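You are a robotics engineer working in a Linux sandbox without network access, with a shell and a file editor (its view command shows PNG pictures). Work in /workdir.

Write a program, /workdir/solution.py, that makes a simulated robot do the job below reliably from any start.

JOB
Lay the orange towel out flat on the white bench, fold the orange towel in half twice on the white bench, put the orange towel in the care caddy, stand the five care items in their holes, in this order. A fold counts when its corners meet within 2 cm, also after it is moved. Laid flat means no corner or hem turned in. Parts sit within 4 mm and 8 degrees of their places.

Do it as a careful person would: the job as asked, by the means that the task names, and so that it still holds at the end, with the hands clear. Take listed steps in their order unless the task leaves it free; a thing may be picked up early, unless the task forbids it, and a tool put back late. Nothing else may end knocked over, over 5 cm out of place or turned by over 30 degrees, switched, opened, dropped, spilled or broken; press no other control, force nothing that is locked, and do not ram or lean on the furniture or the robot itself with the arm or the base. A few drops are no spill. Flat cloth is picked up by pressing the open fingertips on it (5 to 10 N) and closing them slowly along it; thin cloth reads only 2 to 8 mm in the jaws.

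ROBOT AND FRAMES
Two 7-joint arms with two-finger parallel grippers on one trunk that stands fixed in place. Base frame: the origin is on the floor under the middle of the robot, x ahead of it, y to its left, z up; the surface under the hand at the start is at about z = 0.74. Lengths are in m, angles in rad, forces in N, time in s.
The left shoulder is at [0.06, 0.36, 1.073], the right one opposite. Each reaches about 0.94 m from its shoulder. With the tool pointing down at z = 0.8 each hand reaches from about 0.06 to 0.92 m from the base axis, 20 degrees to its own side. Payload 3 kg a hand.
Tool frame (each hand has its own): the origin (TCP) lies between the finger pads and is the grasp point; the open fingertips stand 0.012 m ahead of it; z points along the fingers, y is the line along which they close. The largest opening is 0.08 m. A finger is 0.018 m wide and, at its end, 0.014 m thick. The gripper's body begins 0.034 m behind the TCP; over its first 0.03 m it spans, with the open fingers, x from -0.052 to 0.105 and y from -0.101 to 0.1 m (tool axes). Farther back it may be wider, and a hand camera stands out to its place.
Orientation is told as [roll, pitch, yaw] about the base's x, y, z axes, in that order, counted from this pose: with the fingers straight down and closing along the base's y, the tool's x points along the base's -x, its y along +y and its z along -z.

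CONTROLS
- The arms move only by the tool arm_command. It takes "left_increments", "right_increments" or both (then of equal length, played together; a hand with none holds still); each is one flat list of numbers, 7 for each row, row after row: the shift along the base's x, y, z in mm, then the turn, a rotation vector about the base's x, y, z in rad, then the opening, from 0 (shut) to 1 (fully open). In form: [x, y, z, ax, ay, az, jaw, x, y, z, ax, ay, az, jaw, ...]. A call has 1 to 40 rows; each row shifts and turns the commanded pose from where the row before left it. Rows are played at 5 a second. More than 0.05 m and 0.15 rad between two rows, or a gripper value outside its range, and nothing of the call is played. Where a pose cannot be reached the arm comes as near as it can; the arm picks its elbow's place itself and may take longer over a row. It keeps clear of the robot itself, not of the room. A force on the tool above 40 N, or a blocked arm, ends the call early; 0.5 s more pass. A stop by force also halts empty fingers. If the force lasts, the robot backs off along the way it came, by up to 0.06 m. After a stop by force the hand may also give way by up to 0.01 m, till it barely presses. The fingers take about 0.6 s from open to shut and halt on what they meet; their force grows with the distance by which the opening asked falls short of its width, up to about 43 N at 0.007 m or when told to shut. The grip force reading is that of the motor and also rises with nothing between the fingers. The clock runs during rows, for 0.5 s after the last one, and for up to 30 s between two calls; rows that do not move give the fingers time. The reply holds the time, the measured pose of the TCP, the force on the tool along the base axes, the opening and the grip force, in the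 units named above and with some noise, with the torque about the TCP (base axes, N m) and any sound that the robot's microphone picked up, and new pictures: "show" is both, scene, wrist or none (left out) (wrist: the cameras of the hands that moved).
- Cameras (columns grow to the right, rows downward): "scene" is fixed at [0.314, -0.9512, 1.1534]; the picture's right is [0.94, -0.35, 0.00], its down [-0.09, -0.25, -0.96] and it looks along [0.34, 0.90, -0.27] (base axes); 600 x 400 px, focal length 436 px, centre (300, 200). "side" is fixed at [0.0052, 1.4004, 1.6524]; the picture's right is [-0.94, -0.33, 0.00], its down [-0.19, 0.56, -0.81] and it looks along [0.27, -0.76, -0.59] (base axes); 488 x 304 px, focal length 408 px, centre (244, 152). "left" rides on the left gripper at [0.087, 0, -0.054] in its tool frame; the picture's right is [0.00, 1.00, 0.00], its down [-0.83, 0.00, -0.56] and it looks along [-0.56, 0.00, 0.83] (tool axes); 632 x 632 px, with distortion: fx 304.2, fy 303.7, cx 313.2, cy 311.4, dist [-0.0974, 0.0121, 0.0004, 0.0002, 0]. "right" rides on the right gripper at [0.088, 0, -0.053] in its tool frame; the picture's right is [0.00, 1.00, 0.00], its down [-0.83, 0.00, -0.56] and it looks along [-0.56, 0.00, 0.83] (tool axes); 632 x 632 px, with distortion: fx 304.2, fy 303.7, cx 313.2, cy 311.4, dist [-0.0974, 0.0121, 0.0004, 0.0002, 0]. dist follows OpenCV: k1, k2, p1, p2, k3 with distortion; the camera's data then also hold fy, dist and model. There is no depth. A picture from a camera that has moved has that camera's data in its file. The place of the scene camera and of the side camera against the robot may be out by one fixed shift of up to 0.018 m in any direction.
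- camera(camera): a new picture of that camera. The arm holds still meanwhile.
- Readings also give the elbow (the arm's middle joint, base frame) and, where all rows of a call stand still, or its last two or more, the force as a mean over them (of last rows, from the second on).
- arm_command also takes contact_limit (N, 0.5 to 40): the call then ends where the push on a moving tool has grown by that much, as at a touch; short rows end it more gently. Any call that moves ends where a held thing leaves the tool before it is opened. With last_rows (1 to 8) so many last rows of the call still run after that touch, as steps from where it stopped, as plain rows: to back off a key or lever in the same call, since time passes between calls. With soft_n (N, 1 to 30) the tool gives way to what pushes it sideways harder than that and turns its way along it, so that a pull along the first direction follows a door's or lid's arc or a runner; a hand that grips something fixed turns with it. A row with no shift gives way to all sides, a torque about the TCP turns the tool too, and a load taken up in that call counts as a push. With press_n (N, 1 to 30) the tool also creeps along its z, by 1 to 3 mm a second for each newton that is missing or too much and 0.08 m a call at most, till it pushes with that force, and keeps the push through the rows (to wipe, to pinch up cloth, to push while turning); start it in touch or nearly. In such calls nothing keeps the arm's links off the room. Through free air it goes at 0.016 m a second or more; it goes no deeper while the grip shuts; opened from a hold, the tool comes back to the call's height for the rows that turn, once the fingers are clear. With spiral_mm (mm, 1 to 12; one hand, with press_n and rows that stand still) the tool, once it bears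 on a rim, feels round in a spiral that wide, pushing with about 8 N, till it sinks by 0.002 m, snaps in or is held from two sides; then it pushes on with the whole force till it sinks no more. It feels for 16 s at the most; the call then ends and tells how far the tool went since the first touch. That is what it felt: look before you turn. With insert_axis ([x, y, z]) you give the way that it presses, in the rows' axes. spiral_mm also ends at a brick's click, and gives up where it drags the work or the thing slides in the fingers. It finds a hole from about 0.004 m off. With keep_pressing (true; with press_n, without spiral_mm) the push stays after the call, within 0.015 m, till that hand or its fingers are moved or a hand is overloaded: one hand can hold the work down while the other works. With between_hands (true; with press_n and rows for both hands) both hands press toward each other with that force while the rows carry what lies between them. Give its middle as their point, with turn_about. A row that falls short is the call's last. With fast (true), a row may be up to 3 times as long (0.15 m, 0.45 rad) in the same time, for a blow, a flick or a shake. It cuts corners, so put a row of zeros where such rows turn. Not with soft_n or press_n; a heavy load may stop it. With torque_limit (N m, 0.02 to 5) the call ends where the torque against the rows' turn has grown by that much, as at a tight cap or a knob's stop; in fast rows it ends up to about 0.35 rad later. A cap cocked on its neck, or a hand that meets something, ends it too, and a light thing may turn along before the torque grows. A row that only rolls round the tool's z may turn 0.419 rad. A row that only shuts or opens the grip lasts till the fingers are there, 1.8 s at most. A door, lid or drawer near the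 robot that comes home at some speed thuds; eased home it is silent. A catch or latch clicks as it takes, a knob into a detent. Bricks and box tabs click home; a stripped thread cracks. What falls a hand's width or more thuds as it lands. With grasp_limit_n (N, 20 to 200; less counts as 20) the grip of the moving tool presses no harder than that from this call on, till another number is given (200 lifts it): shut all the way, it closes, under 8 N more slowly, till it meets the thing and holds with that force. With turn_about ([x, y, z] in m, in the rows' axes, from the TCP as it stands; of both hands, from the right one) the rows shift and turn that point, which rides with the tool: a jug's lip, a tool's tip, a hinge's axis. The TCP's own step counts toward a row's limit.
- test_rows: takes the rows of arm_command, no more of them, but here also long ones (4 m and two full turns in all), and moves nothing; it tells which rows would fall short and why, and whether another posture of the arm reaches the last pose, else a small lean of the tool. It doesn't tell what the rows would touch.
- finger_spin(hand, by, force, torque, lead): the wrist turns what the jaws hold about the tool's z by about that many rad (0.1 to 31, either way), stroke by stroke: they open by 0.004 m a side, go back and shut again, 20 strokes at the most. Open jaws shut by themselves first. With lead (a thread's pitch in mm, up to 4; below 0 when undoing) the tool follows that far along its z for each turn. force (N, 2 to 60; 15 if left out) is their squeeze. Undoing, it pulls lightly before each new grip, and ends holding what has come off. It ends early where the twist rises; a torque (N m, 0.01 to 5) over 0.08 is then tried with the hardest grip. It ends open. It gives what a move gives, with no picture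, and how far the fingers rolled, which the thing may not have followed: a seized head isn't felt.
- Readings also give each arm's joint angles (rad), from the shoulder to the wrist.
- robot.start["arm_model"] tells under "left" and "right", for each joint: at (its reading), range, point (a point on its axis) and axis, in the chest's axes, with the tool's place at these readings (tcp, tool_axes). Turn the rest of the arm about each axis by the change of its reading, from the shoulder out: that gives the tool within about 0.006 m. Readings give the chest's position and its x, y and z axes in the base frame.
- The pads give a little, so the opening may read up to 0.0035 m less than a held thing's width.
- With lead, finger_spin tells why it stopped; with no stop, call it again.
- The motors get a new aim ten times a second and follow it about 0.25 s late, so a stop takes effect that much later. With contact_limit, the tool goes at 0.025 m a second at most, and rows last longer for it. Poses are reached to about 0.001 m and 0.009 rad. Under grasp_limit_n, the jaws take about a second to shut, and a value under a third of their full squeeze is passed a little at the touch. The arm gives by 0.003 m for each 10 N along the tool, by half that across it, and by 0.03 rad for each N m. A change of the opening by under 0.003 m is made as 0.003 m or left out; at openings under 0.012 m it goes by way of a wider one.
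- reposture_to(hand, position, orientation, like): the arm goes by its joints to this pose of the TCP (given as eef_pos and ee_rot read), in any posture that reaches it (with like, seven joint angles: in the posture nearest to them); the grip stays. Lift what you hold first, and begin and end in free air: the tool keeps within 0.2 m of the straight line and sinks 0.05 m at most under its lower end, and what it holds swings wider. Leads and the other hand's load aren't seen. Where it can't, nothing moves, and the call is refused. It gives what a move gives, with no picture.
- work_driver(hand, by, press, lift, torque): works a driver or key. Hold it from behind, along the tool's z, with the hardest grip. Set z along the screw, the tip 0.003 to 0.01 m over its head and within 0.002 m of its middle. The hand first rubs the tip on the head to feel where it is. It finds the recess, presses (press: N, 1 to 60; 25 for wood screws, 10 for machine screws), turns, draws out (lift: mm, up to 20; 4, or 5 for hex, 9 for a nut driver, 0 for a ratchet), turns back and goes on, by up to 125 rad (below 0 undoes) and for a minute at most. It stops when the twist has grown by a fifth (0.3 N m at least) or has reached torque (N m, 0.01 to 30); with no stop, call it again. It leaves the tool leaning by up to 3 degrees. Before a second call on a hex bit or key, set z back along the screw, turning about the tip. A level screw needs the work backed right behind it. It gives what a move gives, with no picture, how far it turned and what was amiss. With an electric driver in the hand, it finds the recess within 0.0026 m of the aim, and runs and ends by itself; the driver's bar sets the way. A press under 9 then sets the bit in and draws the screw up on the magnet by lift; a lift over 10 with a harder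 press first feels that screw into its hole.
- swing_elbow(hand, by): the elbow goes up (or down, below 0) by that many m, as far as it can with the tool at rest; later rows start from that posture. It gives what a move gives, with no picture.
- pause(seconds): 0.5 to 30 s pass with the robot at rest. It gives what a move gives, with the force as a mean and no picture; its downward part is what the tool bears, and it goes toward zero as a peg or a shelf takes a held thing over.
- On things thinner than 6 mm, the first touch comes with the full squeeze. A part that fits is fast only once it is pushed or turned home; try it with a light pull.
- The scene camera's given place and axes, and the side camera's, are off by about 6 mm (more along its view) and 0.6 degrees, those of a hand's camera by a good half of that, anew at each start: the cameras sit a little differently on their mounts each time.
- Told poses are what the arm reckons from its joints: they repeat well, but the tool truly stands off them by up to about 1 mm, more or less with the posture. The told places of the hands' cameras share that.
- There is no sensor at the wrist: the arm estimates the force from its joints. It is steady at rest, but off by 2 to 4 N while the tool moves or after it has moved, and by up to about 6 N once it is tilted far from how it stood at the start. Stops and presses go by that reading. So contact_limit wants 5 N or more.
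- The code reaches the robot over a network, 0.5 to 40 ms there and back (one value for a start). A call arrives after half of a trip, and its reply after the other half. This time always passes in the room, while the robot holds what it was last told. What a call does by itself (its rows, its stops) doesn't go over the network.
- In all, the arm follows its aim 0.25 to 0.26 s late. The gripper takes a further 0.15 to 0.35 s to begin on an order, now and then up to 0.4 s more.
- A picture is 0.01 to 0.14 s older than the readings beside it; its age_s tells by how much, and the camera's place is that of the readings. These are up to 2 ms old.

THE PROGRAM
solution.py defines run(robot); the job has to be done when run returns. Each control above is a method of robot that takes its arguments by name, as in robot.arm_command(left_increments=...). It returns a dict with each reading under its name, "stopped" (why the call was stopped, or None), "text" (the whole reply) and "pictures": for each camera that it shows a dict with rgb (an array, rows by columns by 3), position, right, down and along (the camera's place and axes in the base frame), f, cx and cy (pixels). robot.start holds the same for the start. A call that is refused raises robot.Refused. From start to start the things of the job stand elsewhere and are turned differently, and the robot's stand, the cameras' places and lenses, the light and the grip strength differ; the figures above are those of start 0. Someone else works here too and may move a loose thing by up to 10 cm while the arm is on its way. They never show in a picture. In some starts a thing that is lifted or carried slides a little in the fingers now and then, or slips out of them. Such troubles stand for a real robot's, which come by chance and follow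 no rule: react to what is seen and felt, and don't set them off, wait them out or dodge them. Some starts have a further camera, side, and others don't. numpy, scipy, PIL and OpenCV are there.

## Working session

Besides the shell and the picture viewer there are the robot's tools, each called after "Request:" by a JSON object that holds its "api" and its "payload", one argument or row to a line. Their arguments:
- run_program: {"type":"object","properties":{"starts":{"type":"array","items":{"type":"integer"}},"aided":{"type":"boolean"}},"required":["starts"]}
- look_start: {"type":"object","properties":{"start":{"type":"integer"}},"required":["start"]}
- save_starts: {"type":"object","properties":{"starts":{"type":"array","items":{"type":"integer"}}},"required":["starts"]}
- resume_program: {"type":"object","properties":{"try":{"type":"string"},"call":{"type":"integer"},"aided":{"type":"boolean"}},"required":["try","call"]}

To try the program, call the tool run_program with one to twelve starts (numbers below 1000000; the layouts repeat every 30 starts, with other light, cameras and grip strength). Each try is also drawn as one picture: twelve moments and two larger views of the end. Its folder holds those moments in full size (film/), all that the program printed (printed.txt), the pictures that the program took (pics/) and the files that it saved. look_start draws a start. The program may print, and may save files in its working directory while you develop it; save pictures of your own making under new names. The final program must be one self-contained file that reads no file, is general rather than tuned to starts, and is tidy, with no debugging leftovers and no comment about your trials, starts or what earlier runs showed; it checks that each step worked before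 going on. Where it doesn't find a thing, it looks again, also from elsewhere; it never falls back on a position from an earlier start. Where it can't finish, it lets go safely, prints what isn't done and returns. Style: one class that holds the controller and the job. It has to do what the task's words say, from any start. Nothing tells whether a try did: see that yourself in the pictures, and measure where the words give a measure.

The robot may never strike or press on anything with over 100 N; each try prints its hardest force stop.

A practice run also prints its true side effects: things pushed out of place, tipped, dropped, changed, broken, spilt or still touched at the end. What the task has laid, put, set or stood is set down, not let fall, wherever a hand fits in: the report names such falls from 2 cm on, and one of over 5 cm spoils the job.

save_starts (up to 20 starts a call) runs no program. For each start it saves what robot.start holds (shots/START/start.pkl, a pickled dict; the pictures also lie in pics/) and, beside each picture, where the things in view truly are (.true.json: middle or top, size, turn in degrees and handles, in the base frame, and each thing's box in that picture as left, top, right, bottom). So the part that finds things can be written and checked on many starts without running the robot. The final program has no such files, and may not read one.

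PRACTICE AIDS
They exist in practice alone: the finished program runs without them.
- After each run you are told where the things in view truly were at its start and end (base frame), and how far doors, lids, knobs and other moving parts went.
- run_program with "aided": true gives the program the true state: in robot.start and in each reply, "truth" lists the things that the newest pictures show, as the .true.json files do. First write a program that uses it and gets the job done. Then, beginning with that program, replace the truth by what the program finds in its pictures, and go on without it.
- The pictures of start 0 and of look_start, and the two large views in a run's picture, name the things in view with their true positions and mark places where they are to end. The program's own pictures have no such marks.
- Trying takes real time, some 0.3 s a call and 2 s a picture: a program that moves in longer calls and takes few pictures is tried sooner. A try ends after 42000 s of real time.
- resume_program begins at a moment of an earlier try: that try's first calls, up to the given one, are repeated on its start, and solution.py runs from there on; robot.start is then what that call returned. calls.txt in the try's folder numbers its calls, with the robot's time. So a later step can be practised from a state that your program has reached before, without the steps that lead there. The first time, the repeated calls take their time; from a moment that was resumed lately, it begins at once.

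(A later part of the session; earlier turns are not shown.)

```bash
cd /workdir; cat dev/p2_towel.py dev/p9_tail.py dev/hooks.py dev/build.sh dev/e16.py dev/e17.py
```

```text
    # ------------------------------------------------------------------ the towel in pictures

    def outline(self, picture, around=None, radius=1.0):
        """The towel's outline on the bench as points a millimetre apart, counterclockwise; or None."""
        low = np.array([self.near_x + 0.003, self.right_y + 0.003])
        high = np.array([self.near_x + 0.77, self.caddy["middle"][1] + 0.1])
        if around is not None:
            low, high = np.maximum(low, around - radius), np.minimum(high, around + radius)
        if (high - low).min() < 0.01:
            return None
        view = self.top_down(picture, low, high, BENCH_Z + 0.002).astype(np.float32) + 4
        red, green, blue = cv2.GaussianBlur(view, (0, 0), 0.7).transpose(2, 0, 1)
        cloth = self.largest(self.opened((red > 1.25 * green) & (red > 1.55 * blue) & (green > 0.9 * blue), 3))
        if cloth.sum() < 400:
            return None
        contours = cv2.findContours(cloth.astype(np.uint8), cv2.RETR_EXTERNAL, cv2.CHAIN_APPROX_NONE)[0]
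        points = gaussian_filter1d(low + PIXEL * max(contours, key=len)[:, 0, ::-1], 1.5, axis=0, mode="wrap")
        points = np.vstack([points, points[:1]])
        run = np.r_[0, np.cumsum(np.linalg.norm(np.diff(points, axis=0), axis=1))]
        marks = np.arange(0, run[-1], 0.001)
        points = np.c_[np.interp(marks, run, points[:, 0]), np.interp(marks, run, points[:, 1])]
        return points if self.area(points) > 0 else points[::-1]

    @staticmethod
    def area(outline):
        return cross(outline, np.roll(outline, -1, 0)).sum() / 2

    @staticmethod
    def tip_at(outline, index, stretch=slice(6, 38)):
        """Describes the outline at a vertex: the two edges that meet there, and how much like a bare corner it is."""
        edges = []
        for way in (1, -1):
            points = outline[(index + way * np.arange(400)) % len(outline)]
            middle = points[stretch].mean(0)
            direction = np.linalg.svd(points[stretch] - middle, full_matrices=False)[2][0]
            direction *= np.sign(direction @ (middle - points[0]))
            length = 20
            while length < 390 and np.abs(cross(points[5:length + 5] - points[5], unit(
                    points[length + 4] - points[5]))).max() < 0.0018 + 2e-5 * length:
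                length += 3
            edges.append((middle, direction, length / 1000))
        (m1, d1, l1), (m2, d2, l2) = edges
        angle = np.degrees(np.arccos(np.clip(d1 @ d2, -1, 1)))
        meeting = m1 + d1 * cross(m2 - m1, d2) / cross(d1, d2) if 40 < angle < 140 else outline[index]
        blunt = np.linalg.norm(outline - meeting, axis=1).min()
        fault = abs(angle - 90) / 8 + max(blunt - 0.003, 0) / 0.002 + max(0.06 - min(l1, l2), 0) / 0.02
        return {"index": index, "point": meeting if blunt < 0.007 else outline[index], "blunt": blunt, "angle": angle,
                "edges": (d1, d2), "lengths": (l1, l2), "inward": unit(d1 + d2), "fault": fault, "clean": fault < 1.6}

    def tips(self, outline):
        """All places where the outline turns sharply outward."""
        ahead, behind = np.roll(outline, -16, 0) - outline, outline - np.roll(outline, 16, 0)
        turn = np.arctan2(cross(behind, ahead), (behind * ahead).sum(1))
        peak = np.max([np.roll(turn, k) for k in range(-18, 19)], axis=0)
        return [self.tip_at(outline, i) for i in np.flatnonzero((turn >= peak) & (turn > 0.6))]

    def corners(self, outline):
        """The corners of a roughly rectangular outline: near left, near right, far right, far left."""
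        angle = wrap(np.radians(cv2.minAreaRect((outline / PIXEL).astype(np.float32))[2]), np.pi / 2)
        diagonals = [toward(angle + turn * np.pi / 4) for turn in (3, 5, 7, 1)]
        return [self.tip_at(outline, np.argmax(outline @ diagonal), slice(18, 70)) for diagonal in diagonals]

    def look_at_towel(self, hand="right"):
        """The whole outline from above, looking from other places if it isn't seen."""
        near, left = self.place_for_towel()
        middle = np.array([near + 0.13, left - 0.2] if hand == "right" else [0.45, left - 0.08])
        for shift in ((0.0, 0.0), (0.12, 0.0), (-0.05, 0.15)):
            outline = self.outline(self.look_down(hand, middle + shift, 0.48 if hand == "right" else 0.4))
            if outline is not None:
                return outline
        raise Unfinished("the towel was not found")

    def place_for_towel(self):
        """Where the near hem and the left edge of the flat towel go: on the bench, and in easy reach of both hands."""
        left = self.wall_y() - np.clip((self.wall_y() - self.right_y - TOWEL_LONG) / 2, 0.018, 0.04)
        near = self.near_x + 0.03
        while dist((near + FLAP, left - TOWEL_LONG + FROM_CORNER), self.shoulder["right"][:2]) < 0.36:
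            near += 0.005
        return near, left

    def lies_flat(self, outline):
        """Whether the outline is the towel's whole rectangle, with no corner or hem turned in."""
        corners = self.corners(outline)
        points = np.array([corner["point"] for corner in corners])
        sides = np.linalg.norm(np.roll(points, -1, 0) - points, axis=1) - [TOWEL_LONG, TOWEL_SHORT] * 2
        return (np.abs(sides).max() < 0.012 and self.area(outline) > 0.975 * TOWEL_LONG * TOWEL_SHORT
                and all(c["blunt"] < 0.007 and abs(c["angle"] - 90) < 8 for c in corners))

    def best_hem(self, outline):
        """The ends of the long hem that suits the two hands best, or None."""
        tips = [tip for tip in self.tips(outline) if tip["angle"] > 68]
        is_open = self.area(outline) > 0.62 * TOWEL_LONG * TOWEL_SHORT
        best, best_score = None, -np.inf
        for first, second in permutations(tips, 2):
            chord = second["point"] - first["point"]
            arc = np.roll(outline, -first["index"], 0)[:(second["index"] - first["index"]) % len(outline)]
            length = np.linalg.norm(chord)
            if not (TOWEL_LONG - (0.08 if is_open else 0.025) < length < TOWEL_LONG + 0.015
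                    and (is_open or first["clean"] and second["clean"])
                    and np.abs(cross(arc - arc[0], unit(chord))).max() < 0.035):
                continue
            ends = dict(zip(HANDS, (second, first) if chord[1] > 0 else (first, second)))
            score = 40 * length - sum(min(tip["fault"], 3) for tip in (first, second))
            if score > best_score and abs(unit(chord)[1]) > 0.6 and all(
                    self.grip_at(h, ends[h], ends[OTHER[h]]["point"]) for h in HANDS):
                best, best_score = ends, score
        return best

    def next_corner(self, outline):
        """The tip at the other end of the hem that runs from the left hand away from the robot, or None."""
        anchor = self.here("left")[:2]
        best, best_score = None, -np.inf
        for tip in self.tips(outline):
            offset = anchor - tip["point"]
            if (60 < tip["angle"] < 150 and 0.2 < np.linalg.norm(offset) < TOWEL_LONG + 0.01 and offset[0] < -0.13
                    and tip["edges"][0] @ unit(offset) > np.cos(0.45 if tip["angle"] < 115 else 0.3)
                    and self.grip_at("right", tip, anchor)):
                score = 2 * heading(-offset) - min(tip["fault"], 3)
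                if score > best_score:
                    best, best_score = tip, score
        return best

    # ------------------------------------------------------------------ handling cloth

    def holds_cloth(self, hand):
        return self.jaw[hand] == 0 and 0.0012 < self.width(hand) < 0.015

    def grip_at(self, hand, tip, partner=None):
        """How a hand can pinch a tip, or None: the spot, the line that the jaws close on, and the way into the cloth.

        A corner is taken by the hem that runs to the partner if there is room, a narrow tip by its middle.
        """
        grips = [(tip["point"] + 0.028 * tip["inward"], tip["inward"], np.zeros(2))]
        if tip["angle"] > 68:
            merits = tip["lengths"] if partner is None else [edge @ (partner - tip["point"]) for edge in tip["edges"]]
            first = int(np.argmax(merits))
            grips = []
            for along, sign in ((tip["edges"][first], 1), (tip["edges"][1 - first], -1)):
                inside = perp(along) * np.sign(perp(along) @ tip["inward"])
                grips.append((tip["point"] + FROM_CORNER * along + FROM_HEM * inside, sign * along, inside))
        return next((grip for grip in grips if self.can_pinch(hand, grip)), None)

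    def can_pinch(self, hand, grip):
        """Whether the hand gets there, with both fingers on the bench and clear of the caddy."""
        spot, along, _ = grip
        for side in (-1, 1):
            finger = spot + side * (PINCH_GAP / 2 + 0.018) * perp(along)
            offset = finger - self.caddy["middle"]
            local = np.abs([offset @ self.caddy["along"], cross(self.caddy["along"], offset)])
            if (local < np.divide(CADDY_SIZE, 2) + 0.018).all():
                return False
        return self.reaches(hand, spot) and spot[0] > self.near_x + 0.01 and spot[1] > self.right_y + 0.005

    def facing(self, hand, xy, along):
        """The yaw at which the hem in a hand's jaws runs that way."""
        middle = self.middle_yaw(hand, xy)
        return self.allowed_yaw(hand, xy, middle + wrap(heading(along) + self.twist[hand] - middle))

    def hover(self, hand, grip):
        spot, along, _ = grip
        self.twist[hand] = 0.0 if abs(wrap(heading(along) - self.middle_yaw(hand, spot))) < 1.9 else np.pi
        self.jaw[hand] = PINCH_GAP
        return self.travel(hand, self.aloft(hand, spot, BENCH_Z + 0.1, self.facing(hand, spot, along)), BENCH_Z + 0.15)

    def pinch(self, grips):
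        """Presses the open fingertips on the cloth, closes them slowly along it and lifts it a little.

        A fingertip that slides away from the robot digs into the bench, so the hand draws back as fast as it closes.
        """
        hands = list(grips)
        self.jaw.update(dict.fromkeys(hands, PINCH_GAP))
        down = {h: [pose(spot, BENCH_Z + z, self.here(h)[5], 0.02 * inside) for z in (0.055, TIP + 0.011)]
                for h, (spot, _, inside) in grips.items()}
        if self.move(down, step=0.02):
            gaps = [*np.linspace(PINCH_GAP, 0.008, 6)[1:], 0.008]
            rows = {}
            for hand, (spot, along, _) in grips.items():
                back = -np.tanh(3 * perp(along) @ toward(self.azimuth(hand, spot))) * perp(along) * (PINCH_GAP - gaps[0]) / 2
                rows[hand] = [[0] * 6 + [PINCH_GAP]] * 6 + [[*(1000 * back), 0, 0, 0, 0, gap] for gap in gaps]
            self.play(rows, press_n=8)
            self.set_jaws(hands, 0.0)
            self.move({h: [pose(self.here(h), self.here(h)[2] + 0.014, self.here(h)[5])] for h in hands}, step=0.01, rest=1)
        self.let_go([h for h in hands if not self.holds_cloth(h)])

    def let_go(self, hands):
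        if hands:
            self.set_jaws(hands, 0.045)
            self.move({h: [self.aloft(h, self.here(h), self.here(h)[2] + 0.08, self.here(h)[5])] for h in hands}, step=0.03)

    def take(self, tips, partner=None):
        """Pinches the cloth at a tip for each hand, after a close look to see that the tips are still there."""
        grips = {h: self.grip_at(h, tip, tips[OTHER[h]]["point"] if len(tips) > 1 else partner) for h, tip in tips.items()}
        if not (all(grips.values()) and all(self.hover(h, grips[h]) for h in tips)):
            return False
        for deeper in (0.0, 0.005, 0.015):
            now = {}
            for hand, tip in tips.items():
                if not self.holds_cloth(hand):
                    outline = self.outline(self.snap(hand), tip["point"], 0.08)
                    if outline is None or np.linalg.norm(outline - tip["point"], axis=1).min() > 0.03:
                        return False
                    shifts = [seen["point"] - tip["point"] for seen in self.tips(outline)
                              if dist(seen["point"], tip["point"]) < 0.02 and seen["inward"] @ tip["inward"] > 0.95
                              and max(seen["fault"], tip["fault"]) < 3]
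                    spot, along, inside = grips[hand]
                    now[hand] = (spot + sum(shifts[:1]) + deeper * tip["inward"], along, inside)
            if not all(self.can_pinch(h, grip) for h, grip in now.items()):
                return False
            self.pinch(now)
            if all(self.holds_cloth(h) for h in tips):
                return True
        return False

    def shake(self, hands):
        """Shakes the hanging towel out, so that bent hems and corners fall straight, and lets it come to rest."""
        strokes = [-70, 0] + [140, 0, -140, 0] * 2 + [120, 0, -80, 0, 30] + [0] * 10
        self.play({h: [[dx, 0, 0, 0, 0, 0, 0] for dx in strokes] for h in hands}, fast=True)
        return all(self.holds_cloth(h) for h in hands)

    def put_down(self):
        """Lowers whatever cloth the hands still hold on the free part of the bench, and lets go."""
        near, left = self.place_for_towel()
        spots = {"left": (near + 0.05, left - 0.07), "right": (near + 0.05, left - 0.3)}
        holding = [h for h in HANDS if self.holds_cloth(h)]
        if any(self.here(h)[2] > BENCH_Z + 0.06 for h in holding):
            self.move({h: [self.aloft(h, spots[h], BENCH_Z + 0.04, self.here(h)[5])] for h in holding}, step=0.03)
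        self.let_go([h for h in HANDS if self.jaw[h] == 0])

    # ------------------------------------------------------------------ laying the towel flat

    def trail(self, goal):
        """The right hand lets the towel hang and draws it out on the bench, with its lowest corner near the goal."""
        length, way = np.hypot(TOWEL_LONG, TOWEL_SHORT) - 0.015, toward(-0.55)
        end = goal + (length - 0.04) * way
        yaw = self.facing("right", end, -way)
        top = BENCH_Z + length + 0.07
        if not (self.go("right", self.aloft("right", self.here("right"), top - 0.1, self.here("right")[5]),
                        self.aloft("right", goal + (0.05, -0.08), top, yaw)) and self.shake(["right"])):
            return False
        path = [(goal - 0.12 * way, length + 0.03), (goal + 0.02 * way, length - 0.06), (end, 0.04)]
        return self.go("right", *[self.aloft("right", xy, BENCH_Z + z, yaw) for xy, z in path],
                       step=0.03) and self.holds_cloth("right")

    def lowest_corner(self):
        """Trails the held towel until the corner that hung lowest lies in reach of both hands; None if it was lost."""
        wanted = np.array([max(self.near_x + 0.13, 0.44), max(self.wall_y() - 0.12, -0.26)])
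        goal = wanted
        for _ in range(3):
            if not self.trail(goal):
                return None
            held = self.here("right")[:2]
            tip = max(self.tips(self.look_at_towel("left")), key=lambda tip: 40 * dist(tip["point"], held) - min(tip["fault"], 2))
            if all(self.grip_at(hand, tip, held) for hand in HANDS) or dist(tip["point"], held) < 0.38:
                break
            goal = goal + np.clip(wanted - tip["point"], -0.05, 0.05)
            self.park("left")
        return tip

    def spread(self, span, drop, end, way, height=0.035):
        """Both hands lift the towel `span` apart so that it hangs by `drop`, shake it out and draw it along x.

        The left hand stops at `end`, at that height.
        """
        y = {"left": end[1], "right": end[1] - span}
        start = max(end[0] - way * (drop - height + 0.07), 0.29)
        while self.stretch("left", (start, y["left"]), BENCH_Z + drop + 0.05, 0.7) > 0.69:
            start -= 0.005

        def carry(*points, **options):
            return self.move({h: [self.aloft(h, (x, y[h]), BENCH_Z + z, self.facing(h, (end[0], y[h]), (0, -SIDE[h])))
                                  for x, z in points] for h in HANDS}, **options)

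        self.move({h: [self.aloft(h, self.here(h), BENCH_Z + 0.15, self.here(h)[5])] for h in HANDS})
        if not (carry((0.47, drop + 0.12)) and self.shake(HANDS)):
            return False
        carry((start, drop + 0.04), step=0.03, rest=4)
        return carry((start + 0.11 * way, drop - 0.025), (end[0], height), step=0.04) and all(
            self.holds_cloth(h) for h in HANDS)

    def sweep_off(self, hands, way, height=0.006):
        """Opens the hands just over the bench and brushes the hem that stood between their fingers down flat."""
        at = {h: self.here(h) for h in hands}
        self.move({h: [self.aloft(h, at[h], BENCH_Z + TIP + height, at[h][5])] for h in hands}, step=0.02)
        self.set_jaws(hands, 0.022)
        self.move({h: [self.aloft(h, at[h][:2] + 0.04 * np.asarray(way), BENCH_Z + TIP + z, at[h][5])
                       for z in (height, 0.08)] for h in hands}, step=0.012)

    def lay_by_hem(self, span, way):
        near, left = self.place_for_towel()
        end = (near + (FLAP if way < 0 else TOWEL_SHORT - FLAP), left - FROM_CORNER)
        if self.spread(span, TOWEL_SHORT, end, way):
            self.sweep_off(HANDS, (way, 0))

    def apart(self):
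        return dist(self.here("left")[:3], self.here("right")[:3])

    def take_diagonal(self, outline):
        """From any heap: what hangs lowest is a corner, and what hangs lowest from a corner is the opposite one."""
        middle = outline.mean(0)
        tips = [tip for tip in self.tips(outline) if self.grip_at("right", tip)]
        tips.sort(key=lambda tip: min(tip["fault"], 3) - 15 * dist(tip["point"], middle))
        first = next((tip for tip in tips[:2] if self.take({"right": tip})), None)
        if first is None:
            return False
        for least in (0.435 if first["clean"] else 0.45, 0.4, 0.36):
            tip = self.lowest_corner()
            if tip is None:
                return False
            held = self.here("right")[:2]
            if dist(tip["point"], held) > least and self.grip_at("left", tip, held):
                return self.take({"left": tip}, held)
            self.let_go(["right"])
            self.park("left")
            if not self.take({"right": tip}, held):
                return False
        return False

    def open_out(self, outline):
        """Spreads the towel by a diagonal, which bares a short hem, then by that, which bares a long hem, then by that."""
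        near, left = self.place_for_towel()
        if not (self.take_diagonal(outline) and self.spread(min(self.apart() - 0.01, 0.43), 0.25, (near, left - 0.02), -1)):
            return
        for by_short_hem in (True, False):
            self.let_go(["right"])
            tip = self.next_corner(self.look_at_towel())
            if tip is None or not self.take({"right": tip}, self.here("left")[:2]):
                return
            if not by_short_hem or self.apart() > 0.31:
                self.lay_by_hem(min(self.apart(), TOWEL_LONG - 2 * FROM_CORNER), 1)
                return
            end = (max(self.near_x + 0.02, 0.33), max(left - 0.07, -0.23))
            if not self.spread(self.apart(), TOWEL_LONG, end, -1, 0.08):
                return

    def lay_flat(self):
        """Opens the towel out and lays it by a long hem again and again until it lies flat; returns its outline."""
        relaid = 0
        for _ in range(14):
            self.put_down()
            self.park("left")
            outline = self.look_at_towel()
            if self.lies_flat(outline):
                return outline
            ends = self.best_hem(outline) if relaid < 5 else None
            relaid = relaid + 1 if ends else 0
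            if ends is None:
                self.open_out(outline)
            elif self.take(ends):
                clean = all(tip["clean"] for tip in ends.values())
                span = min(self.apart() + (0.015 if clean else 0.0), TOWEL_LONG - 2 * FROM_CORNER - 0.003)
                self.lay_by_hem(span, -1 if clean and relaid % 3 else 1)
        raise Unfinished("the towel could not be laid flat")

    def run(self):
        self.survey()
        self.lay_flat()


def run(robot):
    CaddyJob(robot).run()


# ======== development wrapper ========
import pickle, time, sys, traceback
np.set_printoptions(precision=3, suppress=True, linewidth=200)
LOG = open('log.txt', 'w')
def log(*a): print(*a, file=LOG, flush=True)
def short(v):
    if isinstance(v, Item): return v.name.split()[0]
        if 'rgb' in v: return '<pic>'
        if 'fault' in v: return 'tip%s a%.0f f%.1f l%.3f/%.3f' % (v['point'], v['angle'], v['fault'], *v['lengths'])
        return '{' + ', '.join('%s: %s' % (short(k), short(x)) for k, x in v.items()) + '}'
    if isinstance(v, np.ndarray): return str(v) if v.size < 13 else '<%s>' % (v.shape,)
    if isinstance(v, (list, tuple)): return '(' + ', '.join(short(x) for x in v) + ')'
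    if isinstance(v, float): return '%.4f' % v
    return str(v)
class Dev(CaddyJob):
    n = 0; calls = 0; truth = None; t0 = time.time()
    def __init__(self, robot):
        if 'arm_model' not in robot.start:
            robot.start['arm_model'] = {h: {'point': [[0.06, 0.36 * SIDE[h], 0]] * 2} for h in HANDS}
        CaddyJob.__init__(self, robot)
        if 'MEM' in globals() and robot.start['time_s'] > 1:
            self.__dict__.update({k: v for k, v in pickle.loads(MEM).items() if k not in ('jaw', 'n', 'calls')})
            self.calls = CALLS
            self.jaw = {h: 0.0 if self.width(h) < 0.012 else min(self.width(h), OPEN) for h in HANDS}
    def view(self, cam, name):
        p = self.call('camera', camera=cam)['pictures'][cam]; self.n += 1
        cv2.imwrite('my_%03d_%s_%s.png' % (self.n, cam, name), p['rgb'][:, :, ::-1]); t = self.thing('orange towel')
        log('   VIEW', self.n, '#%d' % self.calls, cam, name, t and (t['own_corners'], t['lies_open']))
    def call(self, control, **a):
        r = CaddyJob.call(self, control, **a); self.calls += 1; s = self.state
        if r.get('truth'): self.truth = r['truth']
        if control != 'camera':
            hs = [h for h in HANDS if h + '_increments' in a or a.get('hand') == h] or HANDS
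            opt = {k: v for k, v in a.items() if 'increments' not in k}
            log('      #%d t=%.1f' % (self.calls, s['time_s']), *['%s%s F%s w%.4f g%.0f' % (h[0], self.here(h), s[h + '_force'], self.width(h), s[h + '_gripper_force']) for h in hs], opt or '', 'Q', *[np.round(s[h + '_joint angles'], 2) for h in hs])
            ex = [l for l in r['text'].split('\n') if l.strip() and not l.startswith(('time_s', 'left_', 'right_', 'chest ', 'left joints allow', 'right joints allow', 'stops so far'))]
            if ex: log('      TEXT', ex)
        return r
    def find_items(self):
        places = CaddyJob.find_items(self); T = {x['name']: x for x in (self.truth or []) if 'centre' in x}
        log('ERRS', *['%s%s' % (i.name[:4], (1000 * (p - [*T[i.name]['centre'][:2], T[i.name]['foot_top_z'][0] + i.mark])).round(0).astype(int) if i.name in T else p) for i, p in places.items()], 'CADDY', 'care caddy' in T and (1000 * (self.caddy['middle'] - T['care caddy']['centre'][:2])).round(1))
        return places
    def thing(self, name):
        l = [x for x in (self.truth or []) if x['name'] == name]
        return l[-1] if l else None
    def snap(self, hand):
        p = CaddyJob.snap(self, hand); self.n += 1; f = sys._getframe(1)
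        while f.f_code.co_name in ('look_down', 'w', 'look_at_towel', 'limited', '<listcomp>', '<genexpr>', 'look_over'): f = f.f_back
        q = dict(p); q['rgb'] = cv2.imencode('.png', p['rgb'])[1]
        pickle.dump(dict(pic=q, truth=self.truth, hand=hand, poses={h: self.here(h) for h in HANDS}, widths={h: self.width(h) for h in HANDS},
                         mem={k: v for k, v in self.__dict__.items() if k not in ('robot', 'state', 'truth')}), open('my_%03d_%s_%s.pkl' % (self.n, hand[0], f.f_code.co_name), 'wb'))
        t = self.thing('orange towel')
        log('   PIC', self.n, '#%d' % self.calls, hand, f.f_code.co_name, t and (t['own_corners'], t['lies_open']))
        return p
def traced(name):
    fn = getattr(CaddyJob, name)
    def w(self, *a, **k):
        quiet = name in QUIET
        if not quiet: log('>', name, *[short(x) for x in a if not (isinstance(x, dict) and len(x) > 2 and isinstance(next(iter(x)), Item))], short(k) if k else '')
        r = fn(self, *a, **k)
        log('<', name, short(r), *(['w=%.4f' % self.width(a[0])] if name == 'pinch' else []), *([] if quiet else ['t=%.0f #%d real=%.0f' % (self.state['time_s'], self.calls, time.time() - self.t0)]))
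        return r
    setattr(Dev, name, w)
QUIET = 'fit_edges next_corner best_hem lies_flat calibrate find_bench find_caddy'.split()
for _n in QUIET + 'stand insert set_upright set_down close_on trail open_out spread take take_diagonal lay_flat'.split() + globals().get('MORE', []):
    if hasattr(CaddyJob, _n): traced(_n)
def run(robot):
    job = Dev(robot)
    try:
        globals().get('experiment', Dev.run)(job)
    except Exception:
        log(traceback.format_exc()); print(traceback.format_exc().strip().split('\n')[-1])
    log('END', short({k: v for k, v in job.__dict__.items() if k in ('mount', 'near_x', 'right_y', 'caddy')}))
#!/bin/bash
# build.sh [experiment.py|-] [RUN CALL]  |  build.sh final
cd /workdir/dev
cat p[0-9]_*.py > job.py
if [ "$1" = final ]; then cp job.py ../solution.py; else
  cat job.py hooks.py > ../solution.py
  if [ -n "$1" -a "$1" != - ]; then cat $1 >> ../solution.py; fi
  if [ -n "$2" ]; then python3 mem.py $2 $3 >> ../solution.py; fi
fi
python3 -m py_compile ../solution.py && echo built; date
RNG = np.random.default_rng()
def vpinch(self, grips):
    hands = list(grips); v = int(RNG.integers(4))
    gap, inner, shift = [(0.04, 0.032, 0), (0.036, 0.02, 1), (0.046, 0.03, 1), (0.04, 0.028, 0)][v]
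    self.jaw.update(dict.fromkeys(hands, gap))
    down = {h: [pose(spot + inside * (inner - FLAP - gap / 2), BENCH_Z + z, self.here(h)[5], (0.05 if v else 0) * inside)
                for z in (0.055, TIP + 0.011)] for h, (spot, _, inside) in grips.items()}
    if self.move(down, step=0.02):
        gaps = np.linspace(gap, 0.008, 4)[1:]
        closing = {h: [[*(shift * 1000 * (gap - 0.004) / 6 * inside), 0, 0, 0, 0, g] for g in gaps] for h, (_, _, inside) in grips.items()}
        if v < 3:
            self.play({h: [[0] * 6 + [gap]] * 7 + closing[h] for h in hands}, press_n=8)
        else:
            self.play({h: [[0] * 6 + [gap]] * 7 for h in hands}, press_n=8)
            self.play({h: [[0, 0, -1.5, 0, 0, 0, gap]] + closing[h] for h in hands})
        z = {h: (self.here(h)[2] - BENCH_Z) * 1000 for h in hands}; F = {h: self.state[h + '_force'][2] for h in hands}
        self.set_jaws(hands, 0.0)
        self.move({h: [pose(self.here(h), self.here(h)[2] + 0.014, self.here(h)[5])] for h in hands}, step=0.01, rest=1)
        for h in hands: log('PINCH v%d %s %s z%.0f F%.0f w%.1f' % (v, h, 'hem' if grips[h][2].any() else 'narrow', z[h], F[h], self.width(h) * 1000))
    self.let_go([h for h in hands if not self.holds_cloth(h)])
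Dev.pinch = vpinch
def experiment(job):
    job.survey()
    n = [0]; orig = Dev.look_at_towel
    def limited(self, *a):
        if self.state['time_s'] > 400: raise Unfinished('time')
        return orig(self, *a)
    Dev.look_at_towel = limited
    job.lay_flat()
    print('FLAT at', job.state['time_s'], job.thing('orange towel')['lies_open'])
VARS = {
 'line': (0.68, 0.26, [(-60, -40), (-120, -85), (-120, -100)]),
 'arc': (0.68, 0.26, [(-110, -20), (-120, -75), (-70, -130)]),
 'arclow': (0.68, 0.24, [(-130, -25), (-110, -75), (-60, -105)]),
 'back0': (0.58, 0.28, [(100, 0), (0, 0), (-110, -60), (-110, -95), (-80, -90)]),
 'back1': (0.58, 0.28, [(100, 0), (-100, -50), (-110, -95), (-90, -100)]),
 'back2': (0.54, 0.28, [(50, 0), (90, 0), (-80, -60), (-110, -95), (-110, -90)]),
 'back3': (0.54, 0.27, [(140, 0), (0, -30), (-120, -70), (-110, -75), (-70, -60)]),
 'slow': (0.68, 0.26, [(-300 / 20, -225 / 20)] * 20),
}
def experiment(job):
    job.twist = {h: 0.0 for h in HANDS}
    y = {'left': -0.11, 'right': -0.53}; yaw = {h: job.facing(h, (0.4, y[h]), (0, -SIDE[h])) for h in HANDS}
    def carry(*pts, **o): return job.move({h: [job.aloft(h, (x, y[h]), BENCH_Z + z, yaw[h]) for x, z in pts] for h in HANDS}, **o)
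    job.move({h: [job.aloft(h, job.here(h), BENCH_Z + 0.15, job.here(h)[5])] for h in HANDS})
    for k, (x, z, rows) in VARS.items():
        carry((0.47, 0.37)); job.shake(HANDS)
        carry((x, z), step=0.03, rest=6)
        job.play({h: [[dx, 0, dz, 0, 0, 0, 0] for dx, dz in rows] for h in HANDS}, fast=True); job.view('scene', k)
```

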